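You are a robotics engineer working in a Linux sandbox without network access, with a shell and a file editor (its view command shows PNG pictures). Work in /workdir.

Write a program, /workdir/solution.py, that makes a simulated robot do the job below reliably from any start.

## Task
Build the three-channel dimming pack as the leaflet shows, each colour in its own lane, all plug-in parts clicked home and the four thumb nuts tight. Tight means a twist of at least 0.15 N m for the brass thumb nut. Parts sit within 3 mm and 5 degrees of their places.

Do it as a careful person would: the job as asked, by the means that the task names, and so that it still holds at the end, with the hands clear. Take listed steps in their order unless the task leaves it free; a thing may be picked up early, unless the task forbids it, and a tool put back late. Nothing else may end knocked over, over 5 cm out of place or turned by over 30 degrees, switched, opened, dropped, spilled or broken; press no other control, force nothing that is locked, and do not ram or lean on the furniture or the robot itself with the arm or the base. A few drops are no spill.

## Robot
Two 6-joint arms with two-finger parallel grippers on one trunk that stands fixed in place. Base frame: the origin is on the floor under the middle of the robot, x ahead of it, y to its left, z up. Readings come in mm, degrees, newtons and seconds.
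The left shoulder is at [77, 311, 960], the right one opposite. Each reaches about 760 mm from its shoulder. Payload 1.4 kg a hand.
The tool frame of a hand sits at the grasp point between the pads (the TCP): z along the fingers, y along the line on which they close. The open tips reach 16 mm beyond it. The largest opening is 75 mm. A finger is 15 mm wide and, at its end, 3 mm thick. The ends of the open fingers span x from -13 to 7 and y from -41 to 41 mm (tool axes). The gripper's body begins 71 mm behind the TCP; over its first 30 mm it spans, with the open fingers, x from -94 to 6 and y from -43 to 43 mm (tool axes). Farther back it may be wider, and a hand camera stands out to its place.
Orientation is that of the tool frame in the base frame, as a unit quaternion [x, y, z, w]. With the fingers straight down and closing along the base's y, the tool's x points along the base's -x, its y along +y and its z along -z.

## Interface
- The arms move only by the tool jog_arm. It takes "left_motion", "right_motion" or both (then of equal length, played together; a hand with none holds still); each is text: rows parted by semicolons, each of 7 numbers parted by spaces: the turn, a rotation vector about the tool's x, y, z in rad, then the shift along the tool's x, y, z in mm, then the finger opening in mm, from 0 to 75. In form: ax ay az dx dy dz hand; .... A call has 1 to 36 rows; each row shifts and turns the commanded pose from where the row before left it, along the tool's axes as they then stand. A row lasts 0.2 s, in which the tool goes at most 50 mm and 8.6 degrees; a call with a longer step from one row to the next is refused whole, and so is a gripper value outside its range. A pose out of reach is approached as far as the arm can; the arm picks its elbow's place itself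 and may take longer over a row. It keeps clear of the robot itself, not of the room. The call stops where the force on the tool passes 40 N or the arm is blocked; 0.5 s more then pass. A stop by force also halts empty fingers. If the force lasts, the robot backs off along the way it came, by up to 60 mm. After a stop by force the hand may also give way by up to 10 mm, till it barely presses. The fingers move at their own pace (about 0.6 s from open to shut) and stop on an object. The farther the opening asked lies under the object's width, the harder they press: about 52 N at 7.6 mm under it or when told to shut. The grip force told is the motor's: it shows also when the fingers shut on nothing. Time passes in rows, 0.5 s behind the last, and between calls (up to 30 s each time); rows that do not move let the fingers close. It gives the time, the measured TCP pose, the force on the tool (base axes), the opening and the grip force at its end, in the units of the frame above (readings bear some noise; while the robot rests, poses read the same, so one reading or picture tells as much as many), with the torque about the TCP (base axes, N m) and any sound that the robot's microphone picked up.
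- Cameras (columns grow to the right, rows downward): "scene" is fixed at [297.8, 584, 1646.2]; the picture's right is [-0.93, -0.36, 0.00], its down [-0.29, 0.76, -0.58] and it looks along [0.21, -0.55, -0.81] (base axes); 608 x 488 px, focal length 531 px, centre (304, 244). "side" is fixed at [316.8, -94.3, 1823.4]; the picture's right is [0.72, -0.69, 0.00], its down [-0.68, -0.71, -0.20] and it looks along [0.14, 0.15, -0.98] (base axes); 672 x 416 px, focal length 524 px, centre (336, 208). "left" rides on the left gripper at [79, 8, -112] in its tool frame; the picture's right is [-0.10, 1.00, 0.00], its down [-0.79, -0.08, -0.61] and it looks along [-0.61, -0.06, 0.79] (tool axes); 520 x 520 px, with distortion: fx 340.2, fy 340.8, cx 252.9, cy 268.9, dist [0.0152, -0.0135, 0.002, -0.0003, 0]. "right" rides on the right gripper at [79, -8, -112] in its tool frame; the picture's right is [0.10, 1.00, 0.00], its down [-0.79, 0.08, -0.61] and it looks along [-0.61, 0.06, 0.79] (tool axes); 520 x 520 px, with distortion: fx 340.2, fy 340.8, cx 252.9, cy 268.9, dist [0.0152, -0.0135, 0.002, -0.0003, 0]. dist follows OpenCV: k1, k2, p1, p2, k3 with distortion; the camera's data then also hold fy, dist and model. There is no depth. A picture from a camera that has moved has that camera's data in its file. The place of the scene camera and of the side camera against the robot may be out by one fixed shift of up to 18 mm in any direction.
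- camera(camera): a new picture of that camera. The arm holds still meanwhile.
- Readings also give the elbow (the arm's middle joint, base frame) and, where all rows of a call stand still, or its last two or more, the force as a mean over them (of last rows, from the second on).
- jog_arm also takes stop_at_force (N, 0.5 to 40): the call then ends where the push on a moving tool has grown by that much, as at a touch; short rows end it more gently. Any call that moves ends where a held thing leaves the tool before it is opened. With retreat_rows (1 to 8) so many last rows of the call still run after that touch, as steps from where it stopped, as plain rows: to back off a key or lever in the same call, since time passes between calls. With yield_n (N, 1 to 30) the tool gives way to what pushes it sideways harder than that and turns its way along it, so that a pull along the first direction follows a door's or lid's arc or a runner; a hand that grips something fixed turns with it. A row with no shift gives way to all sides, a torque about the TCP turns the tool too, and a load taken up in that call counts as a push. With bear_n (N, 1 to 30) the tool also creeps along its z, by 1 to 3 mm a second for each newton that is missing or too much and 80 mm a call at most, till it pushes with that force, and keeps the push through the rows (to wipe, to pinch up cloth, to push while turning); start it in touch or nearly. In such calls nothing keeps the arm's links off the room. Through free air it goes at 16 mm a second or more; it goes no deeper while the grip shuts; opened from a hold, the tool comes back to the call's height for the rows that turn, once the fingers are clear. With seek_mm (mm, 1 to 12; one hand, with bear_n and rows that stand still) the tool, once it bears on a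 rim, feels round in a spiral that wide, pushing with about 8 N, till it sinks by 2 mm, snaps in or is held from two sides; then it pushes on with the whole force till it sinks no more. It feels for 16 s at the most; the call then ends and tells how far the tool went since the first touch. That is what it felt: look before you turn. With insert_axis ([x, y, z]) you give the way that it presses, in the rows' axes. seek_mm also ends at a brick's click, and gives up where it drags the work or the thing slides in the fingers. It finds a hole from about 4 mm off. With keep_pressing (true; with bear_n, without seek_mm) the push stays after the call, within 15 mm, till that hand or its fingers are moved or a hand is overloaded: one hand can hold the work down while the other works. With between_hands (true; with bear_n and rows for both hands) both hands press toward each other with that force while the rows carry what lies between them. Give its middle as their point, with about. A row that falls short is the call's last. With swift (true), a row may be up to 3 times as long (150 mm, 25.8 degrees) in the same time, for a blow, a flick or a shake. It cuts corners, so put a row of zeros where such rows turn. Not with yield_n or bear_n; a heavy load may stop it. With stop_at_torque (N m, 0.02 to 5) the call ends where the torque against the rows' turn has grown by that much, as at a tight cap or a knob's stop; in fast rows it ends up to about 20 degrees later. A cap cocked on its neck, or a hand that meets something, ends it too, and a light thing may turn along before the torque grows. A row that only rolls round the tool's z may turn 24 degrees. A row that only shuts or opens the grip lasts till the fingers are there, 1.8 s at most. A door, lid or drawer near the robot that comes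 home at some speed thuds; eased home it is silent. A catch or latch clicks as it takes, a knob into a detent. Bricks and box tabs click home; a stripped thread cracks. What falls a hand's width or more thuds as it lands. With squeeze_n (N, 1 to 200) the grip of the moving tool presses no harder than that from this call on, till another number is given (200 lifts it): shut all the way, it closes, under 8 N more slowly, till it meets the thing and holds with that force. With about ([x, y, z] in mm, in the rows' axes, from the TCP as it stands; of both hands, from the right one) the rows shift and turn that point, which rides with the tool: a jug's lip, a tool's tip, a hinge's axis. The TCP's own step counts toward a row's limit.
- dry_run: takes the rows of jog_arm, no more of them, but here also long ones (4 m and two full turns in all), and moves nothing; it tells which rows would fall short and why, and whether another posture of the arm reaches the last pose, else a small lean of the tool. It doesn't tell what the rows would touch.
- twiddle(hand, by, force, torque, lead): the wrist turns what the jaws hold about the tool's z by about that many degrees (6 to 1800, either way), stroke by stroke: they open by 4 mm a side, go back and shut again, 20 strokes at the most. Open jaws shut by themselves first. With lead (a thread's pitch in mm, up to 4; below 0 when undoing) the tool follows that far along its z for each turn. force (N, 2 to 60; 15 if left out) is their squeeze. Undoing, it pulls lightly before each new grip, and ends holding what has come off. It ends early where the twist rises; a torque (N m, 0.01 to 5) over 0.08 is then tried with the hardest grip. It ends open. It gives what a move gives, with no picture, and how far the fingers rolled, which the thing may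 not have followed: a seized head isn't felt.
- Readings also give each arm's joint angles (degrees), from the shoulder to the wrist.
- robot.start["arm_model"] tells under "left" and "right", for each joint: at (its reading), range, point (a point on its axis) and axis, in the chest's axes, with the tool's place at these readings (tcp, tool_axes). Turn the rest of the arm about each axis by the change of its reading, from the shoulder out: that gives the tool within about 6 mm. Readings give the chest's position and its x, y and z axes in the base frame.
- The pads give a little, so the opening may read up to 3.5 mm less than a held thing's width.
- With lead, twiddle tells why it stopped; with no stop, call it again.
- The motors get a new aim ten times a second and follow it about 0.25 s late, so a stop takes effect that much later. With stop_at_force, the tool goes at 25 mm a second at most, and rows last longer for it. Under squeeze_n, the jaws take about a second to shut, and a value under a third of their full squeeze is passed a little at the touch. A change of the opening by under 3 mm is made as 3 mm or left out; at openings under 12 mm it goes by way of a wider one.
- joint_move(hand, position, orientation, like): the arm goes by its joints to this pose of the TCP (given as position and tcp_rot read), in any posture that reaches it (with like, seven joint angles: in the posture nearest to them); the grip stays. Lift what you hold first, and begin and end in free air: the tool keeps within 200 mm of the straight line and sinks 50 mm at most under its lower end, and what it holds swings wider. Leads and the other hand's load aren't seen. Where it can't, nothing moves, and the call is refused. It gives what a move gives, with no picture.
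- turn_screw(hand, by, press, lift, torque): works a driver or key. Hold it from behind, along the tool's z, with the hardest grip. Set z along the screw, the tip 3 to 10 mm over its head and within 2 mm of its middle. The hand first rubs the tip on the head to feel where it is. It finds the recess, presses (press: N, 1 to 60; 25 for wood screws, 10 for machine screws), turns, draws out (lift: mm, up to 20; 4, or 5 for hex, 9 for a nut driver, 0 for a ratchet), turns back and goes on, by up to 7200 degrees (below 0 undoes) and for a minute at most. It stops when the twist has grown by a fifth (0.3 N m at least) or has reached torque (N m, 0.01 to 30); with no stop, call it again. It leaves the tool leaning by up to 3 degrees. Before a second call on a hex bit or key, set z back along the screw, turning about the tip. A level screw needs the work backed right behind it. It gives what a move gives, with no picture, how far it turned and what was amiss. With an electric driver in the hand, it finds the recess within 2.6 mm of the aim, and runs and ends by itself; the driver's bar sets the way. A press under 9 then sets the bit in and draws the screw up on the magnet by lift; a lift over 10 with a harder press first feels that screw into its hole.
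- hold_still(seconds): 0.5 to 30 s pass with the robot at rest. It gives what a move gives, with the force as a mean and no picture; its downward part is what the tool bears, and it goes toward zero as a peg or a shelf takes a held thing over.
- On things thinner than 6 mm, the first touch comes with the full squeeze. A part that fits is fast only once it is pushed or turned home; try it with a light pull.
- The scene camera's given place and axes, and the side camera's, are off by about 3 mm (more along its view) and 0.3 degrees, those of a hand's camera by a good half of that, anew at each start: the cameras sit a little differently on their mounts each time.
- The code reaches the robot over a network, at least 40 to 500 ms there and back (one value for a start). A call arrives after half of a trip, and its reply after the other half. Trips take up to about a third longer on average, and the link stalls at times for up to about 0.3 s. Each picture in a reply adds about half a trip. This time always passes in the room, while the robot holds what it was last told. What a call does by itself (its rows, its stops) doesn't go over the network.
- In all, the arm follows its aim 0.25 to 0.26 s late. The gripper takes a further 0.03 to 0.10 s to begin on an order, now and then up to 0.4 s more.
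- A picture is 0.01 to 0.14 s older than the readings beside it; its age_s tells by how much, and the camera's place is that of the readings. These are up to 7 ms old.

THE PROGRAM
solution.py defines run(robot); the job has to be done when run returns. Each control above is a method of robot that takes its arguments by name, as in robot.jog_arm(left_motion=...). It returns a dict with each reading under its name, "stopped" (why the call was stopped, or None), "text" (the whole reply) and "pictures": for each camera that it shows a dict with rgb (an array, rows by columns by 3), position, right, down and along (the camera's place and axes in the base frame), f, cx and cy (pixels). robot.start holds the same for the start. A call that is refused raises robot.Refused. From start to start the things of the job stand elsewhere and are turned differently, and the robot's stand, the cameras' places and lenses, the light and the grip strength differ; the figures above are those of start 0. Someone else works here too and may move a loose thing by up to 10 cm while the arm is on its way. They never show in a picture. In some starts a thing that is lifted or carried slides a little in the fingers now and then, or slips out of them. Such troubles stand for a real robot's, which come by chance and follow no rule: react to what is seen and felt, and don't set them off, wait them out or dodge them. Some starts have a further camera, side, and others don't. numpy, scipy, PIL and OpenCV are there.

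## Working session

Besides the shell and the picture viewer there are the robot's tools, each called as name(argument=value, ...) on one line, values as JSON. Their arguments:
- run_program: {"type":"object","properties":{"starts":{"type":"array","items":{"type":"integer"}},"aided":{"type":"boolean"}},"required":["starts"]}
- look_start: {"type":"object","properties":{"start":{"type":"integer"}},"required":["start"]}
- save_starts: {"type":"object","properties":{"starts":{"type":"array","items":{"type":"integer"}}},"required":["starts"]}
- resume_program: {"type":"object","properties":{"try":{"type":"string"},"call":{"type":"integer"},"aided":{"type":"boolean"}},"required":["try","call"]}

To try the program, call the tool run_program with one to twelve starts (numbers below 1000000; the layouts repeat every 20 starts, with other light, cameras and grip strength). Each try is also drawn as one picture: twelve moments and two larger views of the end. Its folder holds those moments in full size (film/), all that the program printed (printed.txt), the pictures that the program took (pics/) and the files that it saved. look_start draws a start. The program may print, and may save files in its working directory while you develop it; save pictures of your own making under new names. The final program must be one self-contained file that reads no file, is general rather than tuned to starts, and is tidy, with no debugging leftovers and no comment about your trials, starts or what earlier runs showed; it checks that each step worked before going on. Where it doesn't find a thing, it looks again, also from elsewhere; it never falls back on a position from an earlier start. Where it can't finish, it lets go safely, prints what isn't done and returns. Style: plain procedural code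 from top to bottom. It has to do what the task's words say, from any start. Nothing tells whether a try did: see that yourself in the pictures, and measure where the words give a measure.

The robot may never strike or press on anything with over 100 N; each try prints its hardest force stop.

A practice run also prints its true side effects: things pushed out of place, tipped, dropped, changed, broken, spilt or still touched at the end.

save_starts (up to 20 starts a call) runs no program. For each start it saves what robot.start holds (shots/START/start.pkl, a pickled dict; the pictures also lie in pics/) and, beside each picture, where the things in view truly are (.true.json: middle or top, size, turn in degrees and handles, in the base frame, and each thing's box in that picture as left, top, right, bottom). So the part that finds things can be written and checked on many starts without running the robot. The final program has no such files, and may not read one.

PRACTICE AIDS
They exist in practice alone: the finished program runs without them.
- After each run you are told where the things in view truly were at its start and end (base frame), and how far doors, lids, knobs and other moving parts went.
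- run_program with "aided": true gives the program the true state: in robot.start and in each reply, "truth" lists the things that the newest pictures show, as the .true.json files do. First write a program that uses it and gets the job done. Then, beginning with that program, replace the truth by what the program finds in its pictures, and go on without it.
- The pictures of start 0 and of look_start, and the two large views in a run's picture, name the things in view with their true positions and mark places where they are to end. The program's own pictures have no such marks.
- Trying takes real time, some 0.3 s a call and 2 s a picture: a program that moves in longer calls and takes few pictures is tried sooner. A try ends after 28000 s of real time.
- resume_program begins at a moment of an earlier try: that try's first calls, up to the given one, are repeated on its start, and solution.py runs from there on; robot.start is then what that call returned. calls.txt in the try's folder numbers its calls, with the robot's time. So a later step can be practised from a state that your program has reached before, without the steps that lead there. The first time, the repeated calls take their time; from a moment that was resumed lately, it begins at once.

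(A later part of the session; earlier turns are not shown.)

```bash
cd /workdir; ls; wc -l src/*; cat src/10_head* src/20_arm* src/30_motion*
```

```text
dev
pics
runs
shots
solution.py
src
start0
tmp
    95 src/10_head.py
   109 src/20_arm.py
   101 src/30_motion.py
    58 src/40_shapes.py
    88 src/45_models.py
   135 src/50_vision.py
   151 src/55_room.py
   151 src/60_calib.py
   224 src/65_find.py
   137 src/68_stock.py
   194 src/70_grasp.py
   174 src/75_handle.py
    69 src/80_plug.py
    58 src/84_plate.py
   127 src/86_nuts.py
   110 src/88_case.py
   116 src/90_job.py
  2097 total
"""Builds the three-channel dimming pack.

The hand cameras do the measuring. Sightings of the fixed case calibrate each arm, shape models fitted to the
pictures give the pose of every part, and a small search finds grasps (with regrasps on the mat where a part lies
the wrong way). Lengths are in mm and angles in radians; poses are 4 x 4 matrices in the base frame.
"""
import itertools
import math

import cv2
import numpy as np
from scipy.optimize import least_squares
from scipy.spatial import ConvexHull
from scipy.spatial.transform import Rotation

DEG = math.pi / 180
UP = np.array([0., 0., 1.])
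DOWN = np.diag([-1., 1., -1.])
HANDS = ('left', 'right')

state = {}


class Trouble(Exception):
    """A step did not go as planned."""


# ---------------------------------------------------------------------------------------------------- geometry

def about(axis, angle):
    """Rotation about a coordinate axis (0, 1 or 2); the angle may be an array."""
    i, j = (axis + 1) % 3, (axis + 2) % 3
    turn = np.zeros(np.shape(angle) + (3, 3))
    turn[..., axis, axis] = 1
    turn[..., i, i] = turn[..., j, j] = np.cos(angle)
    turn[..., j, i] = np.sin(angle)
    turn[..., i, j] = -np.sin(angle)
    return turn


def rotation(vector):
    return Rotation.from_rotvec(np.array(vector, float)).as_matrix()


def rotation_vector(turn):
    return Rotation.from_matrix(turn).as_rotvec()


def frame(position=(0, 0, 0), turn=np.eye(3)):
    position = np.asarray(position, float)
    pose = np.zeros(np.broadcast_shapes(position.shape[:-1], turn.shape[:-2]) + (4, 4))
    pose[..., :3, :3], pose[..., :3, 3], pose[..., 3, 3] = turn, position, 1
    return pose


def inverse(pose):
    back = np.swapaxes(pose[..., :3, :3], -1, -2)
    return frame(-(back @ pose[..., :3, 3:])[..., 0], back)


def carry(pose, points):
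    """Points given in a frame, seen from outside it."""
    return np.asarray(points, float) @ np.swapaxes(pose[..., :3, :3], -1, -2) + pose[..., None, :3, 3]


def nudged(pose, step):
    """The pose shifted by step[:3] and turned about its own origin by step[3:], both in outer axes."""
    step = np.asarray(step, float)
    return frame(pose[..., :3, 3] + step[..., :3], rotation(step[..., 3:]) @ pose[..., :3, :3])


def step_between(start, end):
    """The step for which nudged(start, step) is end."""
    turn = rotation_vector(end[..., :3, :3] @ np.swapaxes(start[..., :3, :3], -1, -2))
    return np.concatenate([end[..., :3, 3] - start[..., :3, 3], turn], -1)


def raised(pose, height):
    return frame(pose[..., :3, 3] + np.multiply.outer(height, UP), pose[..., :3, :3])


def unit(vector):
    return vector / np.maximum(np.linalg.norm(vector, axis=-1, keepdims=True), 1e-9)


def spread(shift, turn):
    """Covariance of a step, from its deviations in mm and degrees."""
    return np.diag(np.r_[np.ones(3) * shift, np.ones(3) * turn * DEG] ** 2)


def tool_turn(yaw, tilt):
    """Fingers down, then leaned forward (camera low) by tilt and turned about the vertical by yaw."""
    return about(2, yaw) @ about(1, -tilt) @ DOWN


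# ---------------------------------------------------------------------------------------------------- arm model

SHOULDER = {'left': np.array([60., 300., 960.]), 'right': np.array([60., -300., 960.])}
SHOULDER_OFFSET, UPPER_ARM, FOREARM, WRIST_LINK = 20., 264., np.array([245., 0., 60.]), 74.
WRIST_TO_TCP = np.array([44., 0., 166.3])
JOINT_LOW = np.array([-140, -87, -61, -177, -86, -117]) * DEG
JOINT_HIGH = np.array([140, 117, 84, -3, 86, 117]) * DEG
STIFFNESS = np.array([80., 80., 80., 10., 10., 10.]) * 1000
FRICTION = np.array([.28, .45, .3, .3, .3, .35]) * DEG
BACKLASH = .13 * DEG
LINK_WEIGHTS = np.array([12., 9., 4.5, 4., 7.])
BAR_CORNER = np.array([170., 440., 866.])
HAND_BALLS = np.array([[0, 24, 8, 8], [0, -24, 8, 8], [-44, 0, -83, 66], [81, 0, -119, 16], [-44, 0, -166, 67]], float)


def arm_chain(hand, joints):
    """Tool pose, a point on each joint axis, and the axes. At zero the upper arm stands and the fingers hang."""
    swing = about(2, joints[..., 0])
    upper, fore, wrist = (swing @ about(1, joints[..., 1:k].sum(-1)) for k in (2, 3, 4))
    bent = wrist @ about(0, joints[..., 4])
    turn = bent @ about(2, joints[..., 5]) @ DOWN
    shoulder = SHOULDER[hand] + SHOULDER_OFFSET * swing[..., 0]
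    elbow = shoulder + UPPER_ARM * upper[..., 2]
    knuckle = elbow + fore @ FOREARM
    centre = knuckle - WRIST_LINK * wrist[..., 2]
    points = np.stack([SHOULDER[hand] + 0 * shoulder, shoulder, elbow, knuckle, centre, centre], -2)
    axes = np.stack([swing[..., 2], swing[..., 1], swing[..., 1], swing[..., 1], wrist[..., 0], bent[..., 2]], -2)
    return frame(centre + turn @ WRIST_TO_TCP, turn), points, axes


def arm_pose(hand, joints):
    return arm_chain(hand, joints)[0]


def arm_joints(hand, pose, least_bend=1.):
    """Joints for a tool pose. A pose beyond reach is drawn in towards the shoulder, at its own height."""
    centre = pose[..., :3, 3] - pose[..., :3, :3] @ WRIST_TO_TCP - SHOULDER[hand]
    swing = np.arctan2(centre[..., 1], centre[..., 0])
    rest = about(2, -swing) @ pose[..., :3, :3] @ DOWN
    pitch = np.arctan2(rest[..., 0, 2], rest[..., 2, 2])
    out = np.hypot(centre[..., 0], centre[..., 1]) - SHOULDER_OFFSET + WRIST_LINK * np.sin(pitch)
    up = centre[..., 2] + WRIST_LINK * np.cos(pitch)
    length, crook = np.linalg.norm(FOREARM), math.atan2(FOREARM[0], FOREARM[2])
    cosine = (out ** 2 + up ** 2 - UPPER_ARM ** 2 - length ** 2) / (2 * UPPER_ARM * length)
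    bend = np.arccos(np.clip(cosine, -1, math.cos(least_bend * DEG)))
    along, across = UPPER_ARM + length * np.cos(bend), length * np.sin(bend)
    lean = np.arccos(np.clip(up / np.hypot(along, across), -1, 1)) - np.arctan2(across, along)
    return np.stack([swing, lean, bend - crook, pitch - lean - bend + crook, -np.arcsin(np.clip(rest[..., 1, 2], -1, 1)),
                     np.arctan2(rest[..., 1, 0], rest[..., 1, 1])], -1)


def arm_jacobian(hand, joints, point=None):
    """Step of a point on the tool (the TCP by default) for each radian of each joint."""
    pose, points, axes = arm_chain(hand, joints)
    point = pose[:3, 3] if point is None else point
    return np.vstack([np.cross(axes, point - points).T, axes.T])


def gravity_torques(hand, joints):
    pose, points, axes = arm_chain(hand, joints)
    gripper = carry(pose, [[-44, 0, -90]])
    masses = np.concatenate([(points[..., 1:4, :] + points[..., 2:5, :]) / 2, points[..., 5:, :], gripper], -2)
    borne = (np.arange(5) >= np.arange(6)[:, None] - 1) * LINK_WEIGHTS
    levers = borne @ masses - borne.sum(1)[:, None] * points
    return (np.cross(levers, -UP) * axes).sum(-1) / 1000


def joint_errors(hand, joints, terms=None):
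    """How far the joints truly lie from their readings: an offset and a sag under gravity."""
    terms = state[hand]['terms'] if terms is None else terms
    return terms[:6] + terms[6:12] * gravity_torques(hand, joints)


def camera_mount(hand, terms=None):
    terms = state[hand]['terms'] if terms is None else terms
    return nudged(state[hand]['mount'], terms[12:18])


def true_pose(hand, joints, terms=None):
    terms = state[hand]['terms'] if terms is None else terms
    return frame(terms[18:]) @ arm_pose(hand, joints + joint_errors(hand, joints, terms))


def readings_for(hand, pose):
    """The joint readings at which the tool truly has this pose."""
    joints = arm_joints(hand, frame(-state[hand]['terms'][18:]) @ pose, 18.)
    return np.clip(joints - joint_errors(hand, joints - joint_errors(hand, joints)), JOINT_LOW, JOINT_HIGH)


def body_room(hand, joints):
    """How far the hand stays from the bar that carries the arms, from its own shoulder and from its upper arm."""
    pose, points, _ = arm_chain(hand, joints)
    balls, shoulder, upper = carry(pose, HAND_BALLS[:, :3]), points[..., 1:2, :], points[..., 2:3, :] - points[..., 1:2, :]
    beyond = np.stack([balls[..., 0], np.abs(balls[..., 1]), balls[..., 2]], -1) - BAR_CORNER
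    bar = np.linalg.norm(np.maximum(beyond, 0), axis=-1) + np.minimum(beyond.max(-1), 0)
    base = np.linalg.norm(balls - SHOULDER[hand] + 40 * UP, axis=-1) - 92
    share = np.clip(((balls - shoulder) * upper).sum(-1, keepdims=True) / UPPER_ARM ** 2, 0, 1)
    arm = np.linalg.norm(balls - shoulder - share * upper, axis=-1) - 50
    return (np.minimum(np.minimum(bar, base), arm) - HAND_BALLS[:, 3]).min(-1)


def joint_slack(hand, pose):
    """The least room, in degrees, that any joint has left at a pose; negative where it can't be reached."""
    true = arm_joints(hand, frame(-state[hand]['terms'][18:]) @ pose)
    read = true - joint_errors(hand, true)
    slack = np.minimum(np.minimum(read - JOINT_LOW, JOINT_HIGH - read).min(-1), true[..., 2] - JOINT_LOW[2] - 3 * DEG)
    return np.minimum(slack / DEG, body_room(hand, read) / 3)


# ---------------------------------------------------------------------------------------------------- moving

def reading(hand, name):
    return state['reply'][f'{hand}_{name}']


def read_pose(hand):
    return frame(reading(hand, 'position'), Rotation.from_quat(reading(hand, 'tcp_rot')).as_matrix())


def read_joints(hand):
    """The joints as read, but for the first: it bears no weight, so its link trails the motor by the backlash."""
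    return np.r_[state[hand]['swing'], arm_joints(hand, read_pose(hand))[1:]]


def take_reply(reply):
    state['reply'] = reply
    state['sounds'] += reply['text'].partition('heard:')[2]
    for hand in HANDS:
        motor = arm_joints(hand, read_pose(hand))[0]
        state[hand]['swing'] = np.clip(state[hand].get('swing', motor), motor - BACKLASH, motor + BACKLASH)


def tool_pose(hand):
    return true_pose(hand, read_joints(hand))


def play(hand, aims, gaps=None, **options):
    """Commands one joint aim a row. Tells whether the rows ran through."""
    arm = state[hand]
    gaps = [arm['gap']] * len(aims) if gaps is None else gaps
    poses = arm_pose(hand, np.vstack([arm['aim'], np.clip(aims, JOINT_LOW, JOINT_HIGH)]))
    steps = inverse(poses[:-1]) @ poses[1:]
    rows = [' '.join(f'{value:.5f}' for value in (*rotation_vector(step[:3, :3]), *step[:3, 3], gap))
            for step, gap in zip(steps, gaps)]
    for first in range(0, len(rows), 36):
        take_reply(state['robot'].jog_arm(**{hand + '_motion': '; '.join(rows[first:first + 36])}, **options))
        if state['reply']['stopped']:
            arm.update(aim=np.clip(read_joints(hand), JOINT_LOW, JOINT_HIGH), gap=gaps[first], anchored=False)
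            return False
    arm.update(aim=arm_joints(hand, poses[-1]), gap=gaps[-1])
    return True


def paced(hand, corners, pace=1.):
    """Rows through joint aims, eased in and out, at a share of the top speed."""
    corners = np.clip(corners, JOINT_LOW, JOINT_HIGH)
    fine = np.vstack([np.linspace(a, b, 12, endpoint=False) for a, b in zip(corners, corners[1:])] + [corners[-1]])
    poses = arm_pose(hand, fine)
    steps = step_between(poses[:-1], poses[1:])
    effort = np.maximum(np.linalg.norm(steps[:, :3], axis=1) / 46, np.linalg.norm(steps[:, 3:], axis=1) / (8 * DEG))
    clock = np.r_[0, np.cumsum(effort / pace + 1e-9)]
    speeds = np.ones(math.ceil(clock[-1] + 1))
    speeds[[0, -1]] = .5
    marks = np.cumsum(speeds) / speeds.sum() * clock[-1]
    return np.column_stack([np.interp(marks, clock, column) for column in fine.T])


def straight(hand, start, end):
    """Joint readings along a straight line of the tool."""
    step = step_between(start, end)
    count = math.ceil(max(np.linalg.norm(step[:3]) / 12, np.linalg.norm(step[3:]) / (4 * DEG), 1))
    return readings_for(hand, nudged(start, np.linspace(0, 1, count + 1)[1:, None] * step))


def follow(hand, corners, pace=1., gap=None, learn=.4):
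    """Takes the arm through joint readings, aiming past them by its friction and by the droop that it has learned."""
    arm = state[hand]
    corners = np.vstack([read_joints(hand), corners])
    drag, aims = arm['aim'] - corners[0] - arm['droop'], [arm['aim']]
    for before, after in zip(corners, corners[1:]):
        share = np.minimum(np.abs(after - before) / (.15 * DEG), 1)
        drag = (1 - share) * np.clip(drag, -FRICTION, FRICTION) + share * FRICTION * np.sign(after - before)
        aims.append(after + arm['droop'] + drag)
    rows = paced(hand, aims, pace)
    if not play(hand, rows, None if gap is None else [gap] * len(rows)):
        raise Trouble(f'the {hand} arm was stopped: {state["reply"]["stopped"]}')
    miss = corners[-1] - read_joints(hand)
    if np.abs(miss).max() > 8 * DEG:
        arm.update(aim=np.clip(read_joints(hand), JOINT_LOW, JOINT_HIGH), anchored=False)
        raise Trouble(f'the {hand} arm fell short of its goal')
    arm['droop'] = np.clip(arm['droop'] + learn * np.clip(miss, -DEG, DEG), -2 * DEG, 2 * DEG)


def anchor(hand):
    """Makes the commanded pose known, in free air."""
    joints = np.clip(read_joints(hand) + state[hand]['droop'], JOINT_LOW + 2 * DEG, JOINT_HIGH - 2 * DEG)
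    pose = arm_pose(hand, joints)
    side = 1 if hand == 'left' else -1
    like = np.insert(joints / DEG * [-side, 1, 1, 1, side, side] + [0, 0, 90, 90, 90, 0], 2, 0)
    take_reply(state['robot'].joint_move(hand=hand, position=pose[:3, 3].tolist(), like=like.tolist(),
                                         orientation=Rotation.from_matrix(pose[:3, :3]).as_quat().tolist()))
    state[hand].update(aim=joints, anchored=True)


def set_gap(hand, gap, **options):
    """Moves the fingers and gives the opening that they reach."""
    play(hand, [state[hand]['aim']], [float(np.clip(gap, 0, 75))], **options)
    return reading(hand, 'finger_gap')
```

```bash
cd /workdir; cat src/40_shapes* src/45_models* src/50_vision*
```

```text
# ---------------------------------------------------------------------------------------------------- shapes

def rectangle(length, width, z, x=0., y=0.):
    """Corners of a level rectangle that is length long in x and width wide in y."""
    return np.array([[x + i * length / 2, y + j * width / 2, z] for i, j in ((1, 1), (-1, 1), (-1, -1), (1, -1))])


def circle(radius, z, x=0., y=0., count=20):
    angles = np.arange(count) * 2 * math.pi / count
    return np.column_stack([x + radius * np.cos(angles), y + radius * np.sin(angles), np.full(count, float(z))])


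def block(length, width, bottom, top, x=0., y=0.):
    return np.vstack([rectangle(length, width, bottom, x, y), rectangle(length, width, top, x, y)])


def drum(radius, bottom, top, x=0., y=0., count=20):
    return np.vstack([circle(radius, bottom, x, y, count), circle(radius, top, x, y, count)])


def loop(points):
    return np.vstack([points, points[:1]])


def make_shape(solids, lines=(), screens=(), spacing=3.):
    """A model from convex solids (whose edges show), drawn lines, and convex screens (which only hide things)."""
    planes, first, edges = [], [], []
    for index, points in enumerate([*solids, *screens]):
        hull = ConvexHull(points)
        first.append(len(planes))
        planes.extend(np.unique(hull.equations.round(4), axis=0))
        for face, others in enumerate(hull.neighbors if index < len(solids) else []):
            for other in others[others > face]:
                normals = hull.equations[[face, other], :3]
                ends = points[np.intersect1d(hull.simplices[face], hull.simplices[other])]
                if normals[0] @ normals[1] < .9995:
                    edges.append((*ends, normals if normals[0] @ normals[1] > .75 else np.zeros((2, 3))))
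    edges += [(a, b, np.zeros((2, 3))) for line in lines for a, b in zip(line, line[1:])]
    samples = []
    for a, b, normals in edges:
        count = max(1, round(np.linalg.norm(b - a) / spacing))
        samples += [(a + (b - a) * (k + .5) / count, unit(b - a), normals) for k in range(count)]
    at, along, sides = (np.array(column) for column in zip(*samples))
    return dict(solids=[*solids, *screens], corners=np.vstack([*solids, *screens]), planes=np.array(planes),
                first=first, at=at, along=along, sides=sides)


def blocks_sight(shape, pose, eye, points, swell):
    """Which of the points the shape, swollen by so many mm, hides from the eye."""
    eye, points = (eye - pose[:3, 3]) @ pose[:3, :3], (points - pose[:3, 3]) @ pose[:3, :3]
    normals = shape['planes'][:, :3]
    rates = (points - eye) @ normals.T + 1e-9
    shares = (swell - shape['planes'][:, 3] - normals @ eye) / rates
    enter = np.maximum.reduceat(np.where(rates < 0, shares, 0), shape['first'], 1)
    leave = np.minimum.reduceat(np.where(rates > 0, shares, 1), shape['first'], 1)
    return (np.maximum(enter, 0) < np.minimum(leave, 1)).any(1)


# ---------------------------------------------------------------------------------------------------- the kit

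LANES = (62., 0., -62.)
STUDS = [(x, y) for x in (53., -53.) for y in (103., -103.)]
SOCKETS = {'outlet': (37., 28., 34.), 'fuse': (1., 12., 24.), 'dimmer': (-35., 30., 36.)}
BOARD_Z, RIM, STUD_TOP, POST, CASE_FOOT, MAT_DROP, TABLE_DROP = 761., 26.3, 36.3, 6.8, 5., 9.5, 20.5


def case_shape():
    """The open case. Its origin is the middle of the board; x points away from the dimmers' side."""
    lines, screens = [], []
    for side in (-1, 1):
        screens += [block(2.7, 232, -CASE_FOOT, RIM, x=side * 64.65), block(132, 2.7, -CASE_FOOT, RIM, y=side * 114.65)]
        for inset, z in ((.1, RIM), (2.75, RIM), (4.3, 0), (.1, -CASE_FOOT)):
            lines += [np.array([[side * (66 - inset), y, z] for y in (-108, 108)]),
                      np.array([[x, side * (116 - inset), z] for x in (-58, 58)])]
    for (x, length, width), y in itertools.product(SOCKETS.values(), LANES):
        lines += [loop(rectangle(length + 2 * out, width + 2 * out, z, x, y))
                  for out, z in ((.25, 0), (.25, 4.7), (1.75, 6.8), (3.4, 6.8), (3.4, 0))]
        for side in (-1, 1):
            screens += [np.vstack([block(3.1, width + 6.8, 0, 4.7, x + side * (length / 2 + 1.85), y),
                                   rectangle(1.6, width + 6.8, 6.8, x + side * (length / 2 + 2.6), y)]),
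                        np.vstack([block(length + 6.8, 3.1, 0, 4.7, x, y + side * (width / 2 + 1.85)),
                                   rectangle(length + 6.8, 1.6, 6.8, x, y + side * (width / 2 + 2.6))])]
    screens += [drum(radius, 0, top, x, y, 6) for x, y in STUDS for radius, top in ((5.5, RIM), (3.3, STUD_TOP))]
    return make_shape([], lines, screens, 5.)


FINGER = np.array([[14.5, -5, 2.6], [12, -8, 2.8], [4, -15, 3.7], [-3, -23, 4.9], [-10, -32, 6.2], [-18, -43, 9],
                   [-29, -62, 13.6], [-38, -96, 17.3], [-71, -96, 25]])
FINGER_EDGE = 6.5


def finger_slices(gap):
    """Both fingers as convex slices; FINGER holds a height, how far the blade reaches back there, and its thickness."""
    return [np.array([[x, side * (gap / 2 + y), z] for z, back, thick in pair for x in (FINGER_EDGE, back)
                      for y in (0, thick)]) for side in (-1, 1) for pair in zip(FINGER, FINGER[1:])]


def gripper_shape(gap):
    if ('gripper', gap) not in state:
        state['gripper', gap] = make_shape([block(104, 104, -130, -69, x=-44)], screens=finger_slices(gap), spacing=99)
    return state['gripper', gap]


def fingertips_shape():
    """The outlines of the wide open fingers' ends."""
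    lines = []
    for side in (-1, 1):
        back = np.array([[x, side * 37.5, z] for z, x, _ in FINGER[:3]])
        front = np.array([[FINGER_EDGE, side * (37.5 + thick), z] for z, _, thick in FINGER[:6]])
        across = np.array([0, side * FINGER[0, 2], 0])
        lines += [back, front, np.array([back[0], back[0] + across]), np.array([front[0] - across, front[0]])]
    return make_shape([], lines, finger_slices(75.), 1.)


def plate_shape():
    """The face plate. Its origin is the middle of its top."""
    solids, lines = [block(132, 232, -3, 0)], [loop(circle(3.7, 0, x, y, 12)) for x, y in STUDS]
    for y in LANES:
        lines += [loop(circle(radius, 0, -35, y, count)) for radius, count in ((20.2, 32), (16.65, 32), (4.3, 12))]
        lines += [loop(rectangle(30, 36, 0, 37, y))]
        solids += [np.vstack([drum(5, 0, POST - .8, 1, y), circle(4.2, POST, 1, y)])]
    return make_shape(solids, lines, [block(52, 6.2, 0, 28, 7, y) for y in (-31, 31)], 4.)


def kind(colours, size, solids, lines=(), marks=(), body=1, round_body=False):
    """A kind of part, centred on its body. Marks are spots that stand out on its top or bottom face."""
    return dict(colours=colours, size=np.array(size, float), shape=make_shape(solids, lines, spacing=2.),
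                body=np.vstack(solids[:body]), marks=np.array(marks, float).reshape(-1, 3), round=round_body)


LANE_COLOURS = ('red', 'green', 'blue')
COLOURS = (*LANE_COLOURS, 'yellow', 'white')
CASE, PLATE, FINGERTIPS, PLATE_SEAT = case_shape(), plate_shape(), fingertips_shape(), frame([0, 0, RIM + 3])
KINDS = {
    'outlet': kind(['white'], (28, 34, 32), [block(27.8, 33.8, -16, 16)],
                   [loop(rectangle(8.9, 2.3, 16, 0, y)) for y in (-6.3, 6.3)], [(0, -6.3, 16), (0, 6.3, 16)]),
    'fuse': kind(['yellow'], (12, 24, 22), [block(11.6, 23.7, -10.85, 10.85)],
                 [loop(rectangle(4.2, 2.4, 11.1, 0, y)) for y in (-7, 7)], [(0, -7, 11.2), (0, 7, 11.2)]),
    'dimmer': kind(LANE_COLOURS, (30, 36, 24), [block(29.5, 35.5, -11.8, 11.8), drum(3, 11.8, 33.5)], marks=[(0, 0, 14)]),
    'nut': kind(['yellow'], (24, 24, 9), [drum(11.9, -4.5, 4.5, count=28), drum(7.1, -8.5, -4.5)],
                [loop(circle(3.6, z, count=12)) for z in (-8.5, 4.5)], [(0, 0, 4.5), (0, 0, -8.5)], 2, True),
    'lens': kind(LANE_COLOURS, (17, 17, 8), [np.vstack([circle(8.3, -4)] + [
        circle(8.3 * math.cos(angle), 4 + 5.6 * math.sin(angle)) for angle in np.arange(0, 90, 20) * DEG])], round_body=True),
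    'knob': kind(LANE_COLOURS, (26, 26, 18), [np.vstack([circle(13.85, -9, count=28), circle(12.8, 9.2, count=28)])],
                 marks=[(0, 0, -9)], round_body=True),
}
# ---------------------------------------------------------------------------------------------------- pictures

VIEW_SHIFT = 1.6


def picture_pose(picture):
    turn = Rotation.from_matrix(np.column_stack([picture['right'], picture['down'], picture['along']])).as_matrix()
    return frame(picture['position'], turn)


def make_view(picture, hand=None):
    smooth = cv2.GaussianBlur(picture['rgb'].astype(np.float32), (0, 0), .7)
    view = dict(image=smooth.round().astype(np.uint8),
                slopes=[cv2.Scharr(smooth, -1, *way).round().astype(np.int16) for way in ((1, 0), (0, 1))],
                focal=np.array([picture['f'], picture.get('fy', picture['f'])]), hand=hand, camera=picture_pose(picture),
                centre=np.array([picture['cx'], picture['cy']]), lens=np.array(picture.get('dist', [0.] * 5), float))
    if hand:
        view.update(joints=read_joints(hand), gap=reading(hand, 'finger_gap'))
        place_view(view)
    return view


def place_view(view):
    """Sets a hand camera's view where the present calibration puts it."""
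    view['tool'] = true_pose(view['hand'], view['joints'])
    view['camera'] = view['tool'] @ camera_mount(view['hand'])


def look(camera):
    reply = state['robot'].camera(camera=camera)
    state['sounds'] += reply['text'].partition('heard:')[2]
    return make_view(reply['pictures'][camera], camera if camera in HANDS else None)


def project(view, points):
    local = (points - view['camera'][:3, 3]) @ view['camera'][:3, :3]
    flat = local[..., :2] / np.maximum(local[..., 2:], 1)
    k1, k2, p1, p2, _ = view['lens']
    square = np.minimum((flat ** 2).sum(-1, keepdims=True), 2)
    bent = flat * (1 + k1 * square + k2 * square ** 2 + 2 * flat @ [[p2], [p1]]) + square * [p2, p1]
    return bent * view['focal'] + view['centre']


def rays(view, pixels):
    lens = np.array([[view['focal'][0], 0, view['centre'][0]], [0, view['focal'][1], view['centre'][1]], [0, 0, 1]])
    flat = cv2.undistortPoints(np.array(pixels, float).reshape(-1, 1, 2), lens, view['lens']).reshape(-1, 2)
    return unit(np.column_stack([flat, np.ones(len(flat))]) @ view['camera'][:3, :3].T)


def on_level(view, pixels, z):
    ways = rays(view, pixels)
    return view['camera'][:3, 3] + ways * (z - view['camera'][2, 3]) / np.minimum(ways[:, 2:], -.02)


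def sample(image, pixels):
    """Picture values at an array of pixel positions."""
    flat = np.asarray(pixels, np.float32).reshape(-1, pixels.shape[-2], 2)
    values = cv2.remap(image, flat, None, cv2.INTER_CUBIC, borderMode=cv2.BORDER_REPLICATE)
    return values.astype(np.float32).reshape(pixels.shape[:-1] + image.shape[2:])


def in_sight(view, points, blockers=(), swell=1.):
    """Which points lie in the picture, behind neither the hand nor one of the (shape, pose) blockers."""
    pixels = project(view, points)
    seen = ((pixels > 3) & (pixels < np.array(view['image'].shape[1::-1]) - 4)).all(-1)
    if view['hand']:
        blockers = [*blockers, (gripper_shape(round(view['gap'])), view['tool'])]
    for shape, pose in blockers:
        seen[seen] = ~blocks_sight(shape, pose, view['camera'][:3, 3], points[seen], swell)
    return seen


def edge_evidence(view, shape, pose, blockers, reach):
    """For each visible edge sample: how a step of the pose moves it, and the picture's edges near it."""
    eye, axes = view['camera'][:3, 3], view['camera'][:3, :3]
    facing = (shape['sides'] * (carry(inverse(pose), [eye]) - shape['at'])[:, None]).sum(-1)
    index = np.flatnonzero(facing[:, 0] * facing[:, 1] <= 0)
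    at, along = carry(pose, shape['at'][index]), shape['along'][index] @ pose[:3, :3].T
    seen = (np.abs((unit(at - eye) * along).sum(1)) < .96) & in_sight(view, at, blockers)
    seen[seen] = ~blocks_sight(shape, pose, eye, at[seen], -.12)
    if seen.sum() < 6:
        return None
    at, along, index = at[seen], along[seen], index[seen]
    pixels = project(view, at)
    tangent = unit(project(view, at + along) - pixels)
    normal = tangent[:, ::-1] * [1, -1]
    offsets = np.arange(-reach - .5, reach + .6, .5)
    probes = pixels[:, None] + normal[:, None] * offsets[:, None]
    slopes = np.stack([sample(slope, probes) for slope in view['slopes']], -1) / 32
    across, lengthwise = (np.linalg.norm((slopes * way[:, None, None]).sum(-1), axis=-1) for way in (normal, tangent))
    left, middle, right = across[:, :-2], across[:, 1:-1], across[:, 2:]
    strength = np.where((middle > left) & (middle >= right), np.maximum(middle - 1.5 * lengthwise[:, 1:-1], 0), 0)
    peaks = offsets[1:-1] + .25 * (left - right) / np.minimum(left - 2 * middle + right, -1e-6)
    best = np.argsort(-strength, 1)[:, :2 + int(reach / 3)]
    strength, peaks = np.take_along_axis(strength, best, 1), np.take_along_axis(np.clip(peaks, -99, 99), best, 1)
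    local = (at - eye) @ axes
    pull = np.column_stack([normal, -(normal * local[:, :2]).sum(1) / local[:, 2]]) / local[:, 2:] @ axes.T
    pull *= view['focal'][0]
    return np.hstack([pull, np.cross(at - pose[:3, 3], pull)]), peaks, strength ** 2 / (strength ** 2 + 25), index


def fit_edges(views, shape, pose, prior, blockers=(), reaches=(8, 3), tries=1, guess=None):
    """The pose, near the given one, at which the shape's edges fall on the pictures' edges.

    Gives a dict with the pose, the information that the pictures hold on it, the number of samples in sight and the
    share of them that match. Each of several views may be a little shifted; the dict holds these shifts, too.
    """
    start, pose, extra = pose, pose if guess is None else guess, 3 * len(views) * (len(views) > 1)
    firmness = np.diag(np.r_[np.zeros(6), np.full(extra, VIEW_SHIFT ** -2)])
    firmness[:6, :6] = np.linalg.inv(prior)
    for stage, reach in enumerate(reaches):
        found = [(k, edge_evidence(view, shape, pose, blockers, reach)) for k, view in enumerate(views)]
        found = [(k, *evidence) for k, evidence in found if evidence]
        if not found:
            return dict(pose=start, information=np.zeros((6, 6)), count=0, match=0., shifts=np.zeros((len(views), 3)))
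        moves = np.vstack([np.hstack([move, np.kron(np.arange(extra // 3) == k, move[:, :3])]) for k, move, *_ in found])
        peaks, weights = (np.vstack([entry[column] for entry in found]) for column in (2, 3))
        home = np.r_[step_between(pose, start), np.zeros(extra)]
        steps = np.zeros((tries if stage == 0 else 1, 6 + extra))
        steps[1:, :6] = np.random.default_rng(0).multivariate_normal(np.zeros(6), prior, len(steps) - 1)
        worth = min(1, 60 * len(found) / len(moves))
        for blur in np.geomspace(reach / (3 if len(steps) > 1 else 2), .6, 9):
            belief = weights * np.exp(-.5 * ((peaks - (steps @ moves.T)[..., None]) / blur) ** 2)
            total = belief.sum(-1) + 1e-9
            trust = total / (total + .15) * worth / max(blur / 2, .4) ** 2
            information = moves.T @ (trust[..., None] * moves)
            wanted = (trust * (belief * peaks).sum(-1) / total) @ moves + firmness @ home
            steps = np.linalg.solve(information + firmness, wanted[..., None])[..., 0]
        best = np.argmax(worth * np.log(total + .15).sum(1) - .5 * ((steps - home) @ firmness * (steps - home)).sum(1))
        pose = nudged(pose, steps[best, :6])
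    return dict(pose=pose, information=information[best, :6, :6], count=len(moves),
                match=float(np.minimum(total[best] / .6, 1).mean()),
                shifts=steps[best, 6:].reshape(-1, 3) if extra else np.zeros((1, 3)))
```

```bash
cd /workdir; cat src/55_room* src/60_calib*
```

```text
# ---------------------------------------------------------------------------------------------------- finding a way

MAP_CORNER, MAP_SIZE = np.array([0., -900.]), (1000, 1700)
HEADROOM = 62.
BAR = make_shape([block(260, 860, 815, 895, 30)], spacing=999)
TABLE = block(700, 1200, -99, -TABLE_DROP, 100)
MAT = block(310, 758, -TABLE_DROP, -MAT_DROP, -45.5, -8)
SURROUNDINGS = [block(900, 200, -99, 900, 0, -690), block(300, 300, -99, 40, 210, 585),
                *(block(100, 480, -99, 60 * k - 20, 145 + 20 * k, -10) for k in range(1, 7))]


def hand_points(gap):
    """Points on the outside of the gripper, its camera and the wrist, in the tool frame."""
    lengths = np.r_[0, np.cumsum(np.linalg.norm(np.diff(FINGER[:, :2], axis=0), axis=1))]
    back = np.column_stack([np.interp(np.arange(0, lengths[-1] - 15, 6), lengths, column) for column in FINGER.T])
    front = [(z, FINGER_EDGE, np.interp(-z, -FINGER[:, 0], FINGER[:, 2])) for z in np.arange(FINGER[0, 0], -70, -7)]
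    fingers = [[x, side * (gap / 2 + y), z] for z, x, thick in [*back, *front] for side in (-1, 1) for y in (0, thick)]
    body = [[x, y, z] for x in (-98, 10) for y in np.linspace(-48, 48, 7) for z in (-68, -100)]
    camera = [[x, y, z] for x, z in ((90, -100), (104, -118), (70, -114), (50, -116), (28, -116)) for y in (-20, -7, 7, 20)]
    return np.vstack([fingers, body, camera, circle(45, -170, -44, count=6), circle(45, -250, -44, count=6)])


def height_map(things, swell=2):
    """The top of everything over each mm of the floor plan, for (solids, pose) pairs on the station."""
    tops = np.full(MAP_SIZE, 600, np.float32)
    placed = [carry(pose, points) for solids, pose in things for points in solids]
    for points in sorted(placed, key=lambda points: points[:, 2].max()):
        outline = cv2.convexHull(np.round((points[:, :2] - MAP_CORNER)[:, ::-1] * 8).astype(np.int32))
        cv2.fillConvexPoly(tops, outline, float(points[:, 2].max()), shift=3)
    return cv2.dilate(tops, cv2.getStructuringElement(cv2.MORPH_ELLIPSE, (2 * swell + 1,) * 2))


def clearance(tops, poses, points):
    """How high the points of each pose stay over the map."""
    placed = carry(poses, points)
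    cells = np.clip(np.rint(placed[..., :2] - MAP_CORNER).astype(int), 0, np.array(MAP_SIZE) - 1)
    return (placed[..., 2] - tops[cells[..., 0], cells[..., 1]]).min(-1)


def fixtures():
    """Table, mat, wall, cloth, leaflet, the rack that the plate comes on, and the case."""
    if 'case' not in state:
        return [([TABLE], frame([500, 0, BOARD_Z]))]
    return [([TABLE, MAT, *SURROUNDINGS, *state['rack']], state['station']),
            ([block(132, 232, -9, 0), *CASE['solids']], state['case'])]


def obstacles(without=()):
    return fixtures() + [(part['shape']['solids'], part['pose']) for part in state['parts']
                         if not any(part is other for other in without)]


def moving_points(hand):
    """The gripper with what it holds."""
    points, held = hand_points(state[hand]['gap']), state[hand].get('held')
    return np.vstack([points, carry(held['grip'], held['shape']['corners'])]) if held else points


def overhead(pose, points):
    """The pose, lifted where needed so that the points pass over everything on the mat."""
    return raised(pose, max(0., BOARD_Z + HEADROOM - carry(pose, points)[:, 2].min()))


def travel(hand, goal, gap=None, pace=1.):
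    """Takes the tool straight up, across and straight down to the goal."""
    if not state[hand]['anchored']:
        rise(hand)
    start, points = tool_pose(hand), moving_points(hand)
    tops = height_map(obstacles(), 8)
    for extra in (0, 25, 50, 90, 140):
        lift, drop = raised(overhead(start, points), extra), raised(overhead(goal, points), extra)
        across = np.linspace(readings_for(hand, lift), readings_for(hand, drop), 24)
        if min(clearance(tops, true_pose(hand, across[2:-2]), points).min(), body_room(hand, across[2:-2]).min()) > 8:
            break
    follow(hand, np.vstack([straight(hand, start, lift), across, straight(hand, drop, goal)]), pace, gap)


def rise(hand):
    """Lifts the tool clear of the work, and makes its commanded pose known if a stop has lost it."""
    start = tool_pose(hand)
    follow(hand, straight(hand, start, overhead(raised(start, 10.), moving_points(hand))), .5)
    if not state[hand]['anchored']:
        anchor(hand)


def nudge(hand, step, pace=.5):
    """Shifts the commanded pose by a small step, taking up the first joint's backlash."""
    arm = state[hand]
    aim = arm_joints(hand, nudged(arm_pose(hand, arm['aim']), step))
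    swing = aim[0] - arm['aim'][0]
    slack = arm['swing'] - arm_joints(hand, read_pose(hand))[0] + BACKLASH * np.sign(swing)
    aim[0] += slack * min(1, abs(swing) / (.04 * DEG)) ** 2
    if not play(hand, paced(hand, [arm['aim'], aim], pace)):
        raise Trouble(f'the {hand} arm was stopped: {state["reply"]["stopped"]}')


def settle(hand, goal, within):
    """Creeps up on a goal close by, without leaning on whatever may be in the way."""
    spent = np.zeros(3)
    for _ in range(4):
        error = step_between(tool_pose(hand), goal)
        askew = np.linalg.norm(error[3:]) > .6 * DEG
        shift = np.clip(spent + .9 * error[:3], -4, 4) - spent
        if np.linalg.norm(shift) < .9 * within and not askew:
            break
        nudge(hand, np.r_[shift, .8 * askew * error[3:]])
        spent += shift


def park(hand):
    side = 1 if hand == 'left' else -1
    pose = frame(SHOULDER[hand] + [205, side * 115, 50], tool_turn(side * 20 * DEG, 0))
    if np.linalg.norm(tool_pose(hand)[:3, 3] - pose[:3, 3]) > 40:
        travel(hand, pose)


def take_turn(hand):
    """Clears the other arm away so that this one can work."""
    park(HANDS[1 - HANDS.index(hand)])


def bearing(hand, point):
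    return math.atan2(point[1] - SHOULDER[hand][1], point[0] - SHOULDER[hand][0])


def viewpoint(hand, target, heading, slant, distance, row=125):
    """The reachable tool pose nearest to the wish that shows the target at a row in the picture's middle."""
    turns, slants, ranges = (grid.ravel() for grid in np.meshgrid(
        np.arange(-180, 180, 10) * DEG, np.arange(-10, 71, 5) * DEG, distance * np.array([1, 1.15, 1.35, 1.6])))
    mount = camera_mount(hand)
    ray = mount[:3, :3] @ unit(np.array([0, (row - 269) / 340, 1]))
    poses = frame(target, tool_turn(heading + turns, slants - math.atan2(-ray[0], ray[2])))
    poses = poses @ frame(-mount[:3, 3] - ranges[:, None] * ray)
    cost = np.abs(turns) * (.3 + math.sin(abs(slant))) + np.abs(slants - slant) + np.log(ranges / distance)
    order = np.argsort(cost)
    order = order[~blocks_sight(BAR, np.eye(4), np.array(target, float), (poses[order] @ mount)[:, :3, 3], 15)]
    order = order[joint_slack(hand, poses[order]) > 5][:200]
    order = order[clearance(height_map(obstacles(), 10), poses[order], moving_points(hand)) > 20]
    order = order[carry(poses[order], moving_points(hand))[..., 2].min(-1) > BOARD_Z + 45]
    return (poses[order[0]], cost[order[0]]) if len(order) else (None, math.inf)


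def look_at(hand, target, heading, slant, distance, gap=None):
    """A view of the target, or None if the arm can't get one."""
    pose = viewpoint(hand, target, heading, slant, distance)[0]
    if pose is None:
        return None
    travel(hand, pose, gap)
    return look(hand)


# ---------------------------------------------------------------------------------------------------- calibration

USUAL_TERMS = np.r_[0, -.65, np.zeros(5), .05, .035, .4, .48, np.zeros(10)] * DEG
TERM_SPREAD = np.r_[np.array([.5, .4, .6, 2.5, 1.5, 3, .005, .015, .02, .08, .08, .005]) * DEG,
                    1.7, 1.2, 1.5, np.full(3, .2 * DEG), 10, 5, 4]
PLAY = np.array([.06, .05, .05, .1, .12, .13]) * DEG
TIPS_SEEM = np.array([.45, 0., 0.])


def case_pose(numbers):
    return frame([*numbers[:2], BOARD_Z], about(2, numbers[2]))


def sighting_errors(numbers, hand, joints, seen):
    """Steps from the case to where an arm's sightings put it. The numbers hold both arms' terms and the case's place."""
    terms = numbers[21 * HANDS.index(hand):][:21]
    return step_between(case_pose(numbers[42:]), true_pose(hand, joints, terms) @ camera_mount(hand, terms) @ seen)


def recalibrate():
    """Fits both arms' errors, their cameras' mounts and the place of the case to all sightings."""
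    spreads, start = np.r_[TERM_SPREAD, TERM_SPREAD, 100, 100, .3], np.r_[USUAL_TERMS, USUAL_TERMS, state['numbers'][42:]]
    sightings = {hand: [np.array(column) for column in zip(*state[hand]['sightings'])] for hand in HANDS}

    def misfit(scaled):
        errors, numbers = [scaled], start + scaled * spreads
        for hand in HANDS:
            if sightings[hand]:
                joints, seen, weights = sightings[hand]
                errors.append((weights @ sighting_errors(numbers, hand, joints, seen)[..., None]).ravel())
            if state[hand]['tips']:
                mount = camera_mount(hand, numbers[21 * HANDS.index(hand):])
                errors.append((carry(mount, [np.median(state[hand]['tips'], 0)])[0] - TIPS_SEEM) / [.25, .25, .45])
        return np.concatenate(errors)

    best = least_squares(misfit, (state['numbers'] - start) / spreads, loss='soft_l1', f_scale=2., max_nfev=10, ftol=1e-4)
    state['numbers'] = start + best.x * spreads
    state['doubt'] = np.linalg.inv(best.jac.T @ best.jac) * np.outer(spreads, spreads)
    state['left']['terms'], state['right']['terms'] = state['numbers'][:21], state['numbers'][21:42]
    state['case'] = state['station'] = case_pose(state['numbers'][42:])


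def play_spread(view, point):
    """Covariance of the step by which the joints' play shifts what a view shows at a point."""
    jacobian = arm_jacobian(view['hand'], view['joints'], point)
    return (jacobian * PLAY ** 2) @ jacobian.T + spread(.25, .04)


def case_spread(view):
    """Covariance of the step by which the case may seem displaced in a view."""
    seen = inverse(view['camera']) @ state['case']
    nudges = np.eye(45) * 1e-5
    slope = np.array([sighting_errors(state['numbers'] + nudge, view['hand'], view['joints'], seen) for nudge in nudges]) / 1e-5
    return slope.T @ state['doubt'] @ slope + play_spread(view, state['case'][:3, 3])


def note_sighting(view, fit):
    covariance = np.linalg.inv(fit['information'] + np.linalg.inv(spread(30, 10))) + play_spread(view, fit['pose'][:3, 3])
    sightings = state[view['hand']]['sightings']
    sightings.append((view['joints'], inverse(view['camera']) @ fit['pose'], np.linalg.inv(np.linalg.cholesky(covariance))))
    del sightings[20:-25]
    recalibrate()
    place_view(view)


def sight_fingers(view):
    """Notes where the camera sees its own open fingers, which ties its mount to the TCP."""
    fit = fit_edges([dict(view, hand=None)], FINGERTIPS, view['tool'], spread(2.5, .1), (), (10, 4, 2.5), 24)
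    if fit['match'] > .65:
        state[view['hand']]['tips'].append(carry(inverse(view['camera']), [fit['pose'][:3, 3]])[0])


def guess_case(view):
    """Poses that the case may have, judged by the largest green patches."""
    red, green, blue = np.moveaxis(view['image'] + 4., -1, 0)
    mask = cv2.morphologyEx(np.uint8((green > 1.2 * red) & (green > 1.1 * blue)), cv2.MORPH_CLOSE, np.ones((7, 7)))
    outlines = sorted(cv2.findContours(mask, cv2.RETR_EXTERNAL, cv2.CHAIN_APPROX_NONE)[0], key=cv2.contourArea)
    guesses = []
    for outline in outlines[:-4:-1]:
        corners = cv2.boxPoints(cv2.minAreaRect(on_level(view, outline[:, 0], BOARD_Z + RIM / 2)[:, :2].astype(np.float32)))
        short, long = sorted((corners[1] - corners[0], corners[2] - corners[1]), key=np.linalg.norm)
        if 150 < np.linalg.norm(long) < 300 and 60 < np.linalg.norm(short) < 190:
            guesses.append(frame([*corners.mean(0), BOARD_Z], about(2, math.atan(-long[0] / (long[1] + 1e-9)))))
    return guesses


def sight_case(view, search=False):
    """Fits the case in a view and learns from it. Tells whether it was found."""
    if search:
        fits = [fit_edges([view], CASE, guess, spread((7, 7, 10), (3, 3, 2)), (), (20, 8, 3), 80) for guess in guess_case(view)]
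    else:
        prior = 2 * case_spread(view)
        reach = float(np.clip(3 + 4 * np.sqrt(np.trace(prior[:3, :3])), 6, 30).round())
        fits = [fit_edges([view], CASE, state['case'], prior, (), (reach, 6, 3)[reach < 10:], 12 if reach < 10 else 60)]
    fit = max(fits, key=lambda fit: fit['match'], default=None)
    if fit is None or fit['count'] < 300 or fit['match'] < .55:
        return False
    note_sighting(view, fit)
    return True


def find_case():
    """A rough place of the case, from a fixed camera or else from a hand held over the table."""
    for camera in ('scene', 'side'):
        if camera in state['robot'].start['pictures']:
            for guess in guess_case(look(camera)):
                return guess
    for hand, x, y in itertools.product(HANDS, (500, 380, 620), (0, -150, 150)):
        take_turn(hand)
        view = look_at(hand, [x, y, BOARD_Z], 0., 20 * DEG, 380)
        for guess in guess_case(view) if view else []:
            return guess
    raise Trouble('the case was not found')


def calibrate(hand):
    """Looks at the case from many postures."""
    take_turn(hand)
    greys = []
    for turn, slant, distance in ((0, 15, 340), (0, 20, 270), (-45, 25, 260), (-90, 10, 270), (-30, 50, 300), (0, 62, 360),
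                                  (30, 50, 240), (90, 10, 270), (45, 25, 260), (0, 0, 230), (0, 35, 200)):
        middle = state['case'][:3, 3]
        view = look_at(hand, middle, bearing(hand, middle) + turn * DEG, slant * DEG, distance, 75.)
        if view:
            sight_fingers(view)
            if not (state[hand]['sightings'] and sight_case(view)):
                sight_case(view, search=True)
            beside = carry(state['case'], np.linspace([-95, -110, -MAT_DROP], [-95, 110, -MAT_DROP], 20))
            greys.extend(sample(view['image'], project(view, beside))[in_sight(view, beside)])
    if len(state[hand]['sightings']) < 5:
        raise Trouble(f'the {hand} camera could not make out the case')
    state[hand]['grey'] = np.median(greys, 0)


def begin(robot):
    state.clear()
    state.update(robot=robot, reply=robot.start, sounds='', parts=[], rack=[], reserved=[], counted=0, setbacks=0,
                 numbers=np.r_[USUAL_TERMS, USUAL_TERMS, np.zeros(3)])
    for hand in HANDS:
        mount = inverse(read_pose(hand)) @ picture_pose(robot.start['pictures'][hand])
        state[hand] = dict(terms=USUAL_TERMS, droop=np.zeros(6), gap=75., mount=mount, sightings=[], tips=[])
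    take_reply(robot.start)
    for hand in HANDS:
        anchor(hand)
        park(hand)
    state['case'] = state['station'] = find_case()
    state['numbers'][42:] = [*state['case'][:2, 3], rotation_vector(state['case'][:3, :3])[2]]
    for hand in HANDS:
        calibrate(hand)
```

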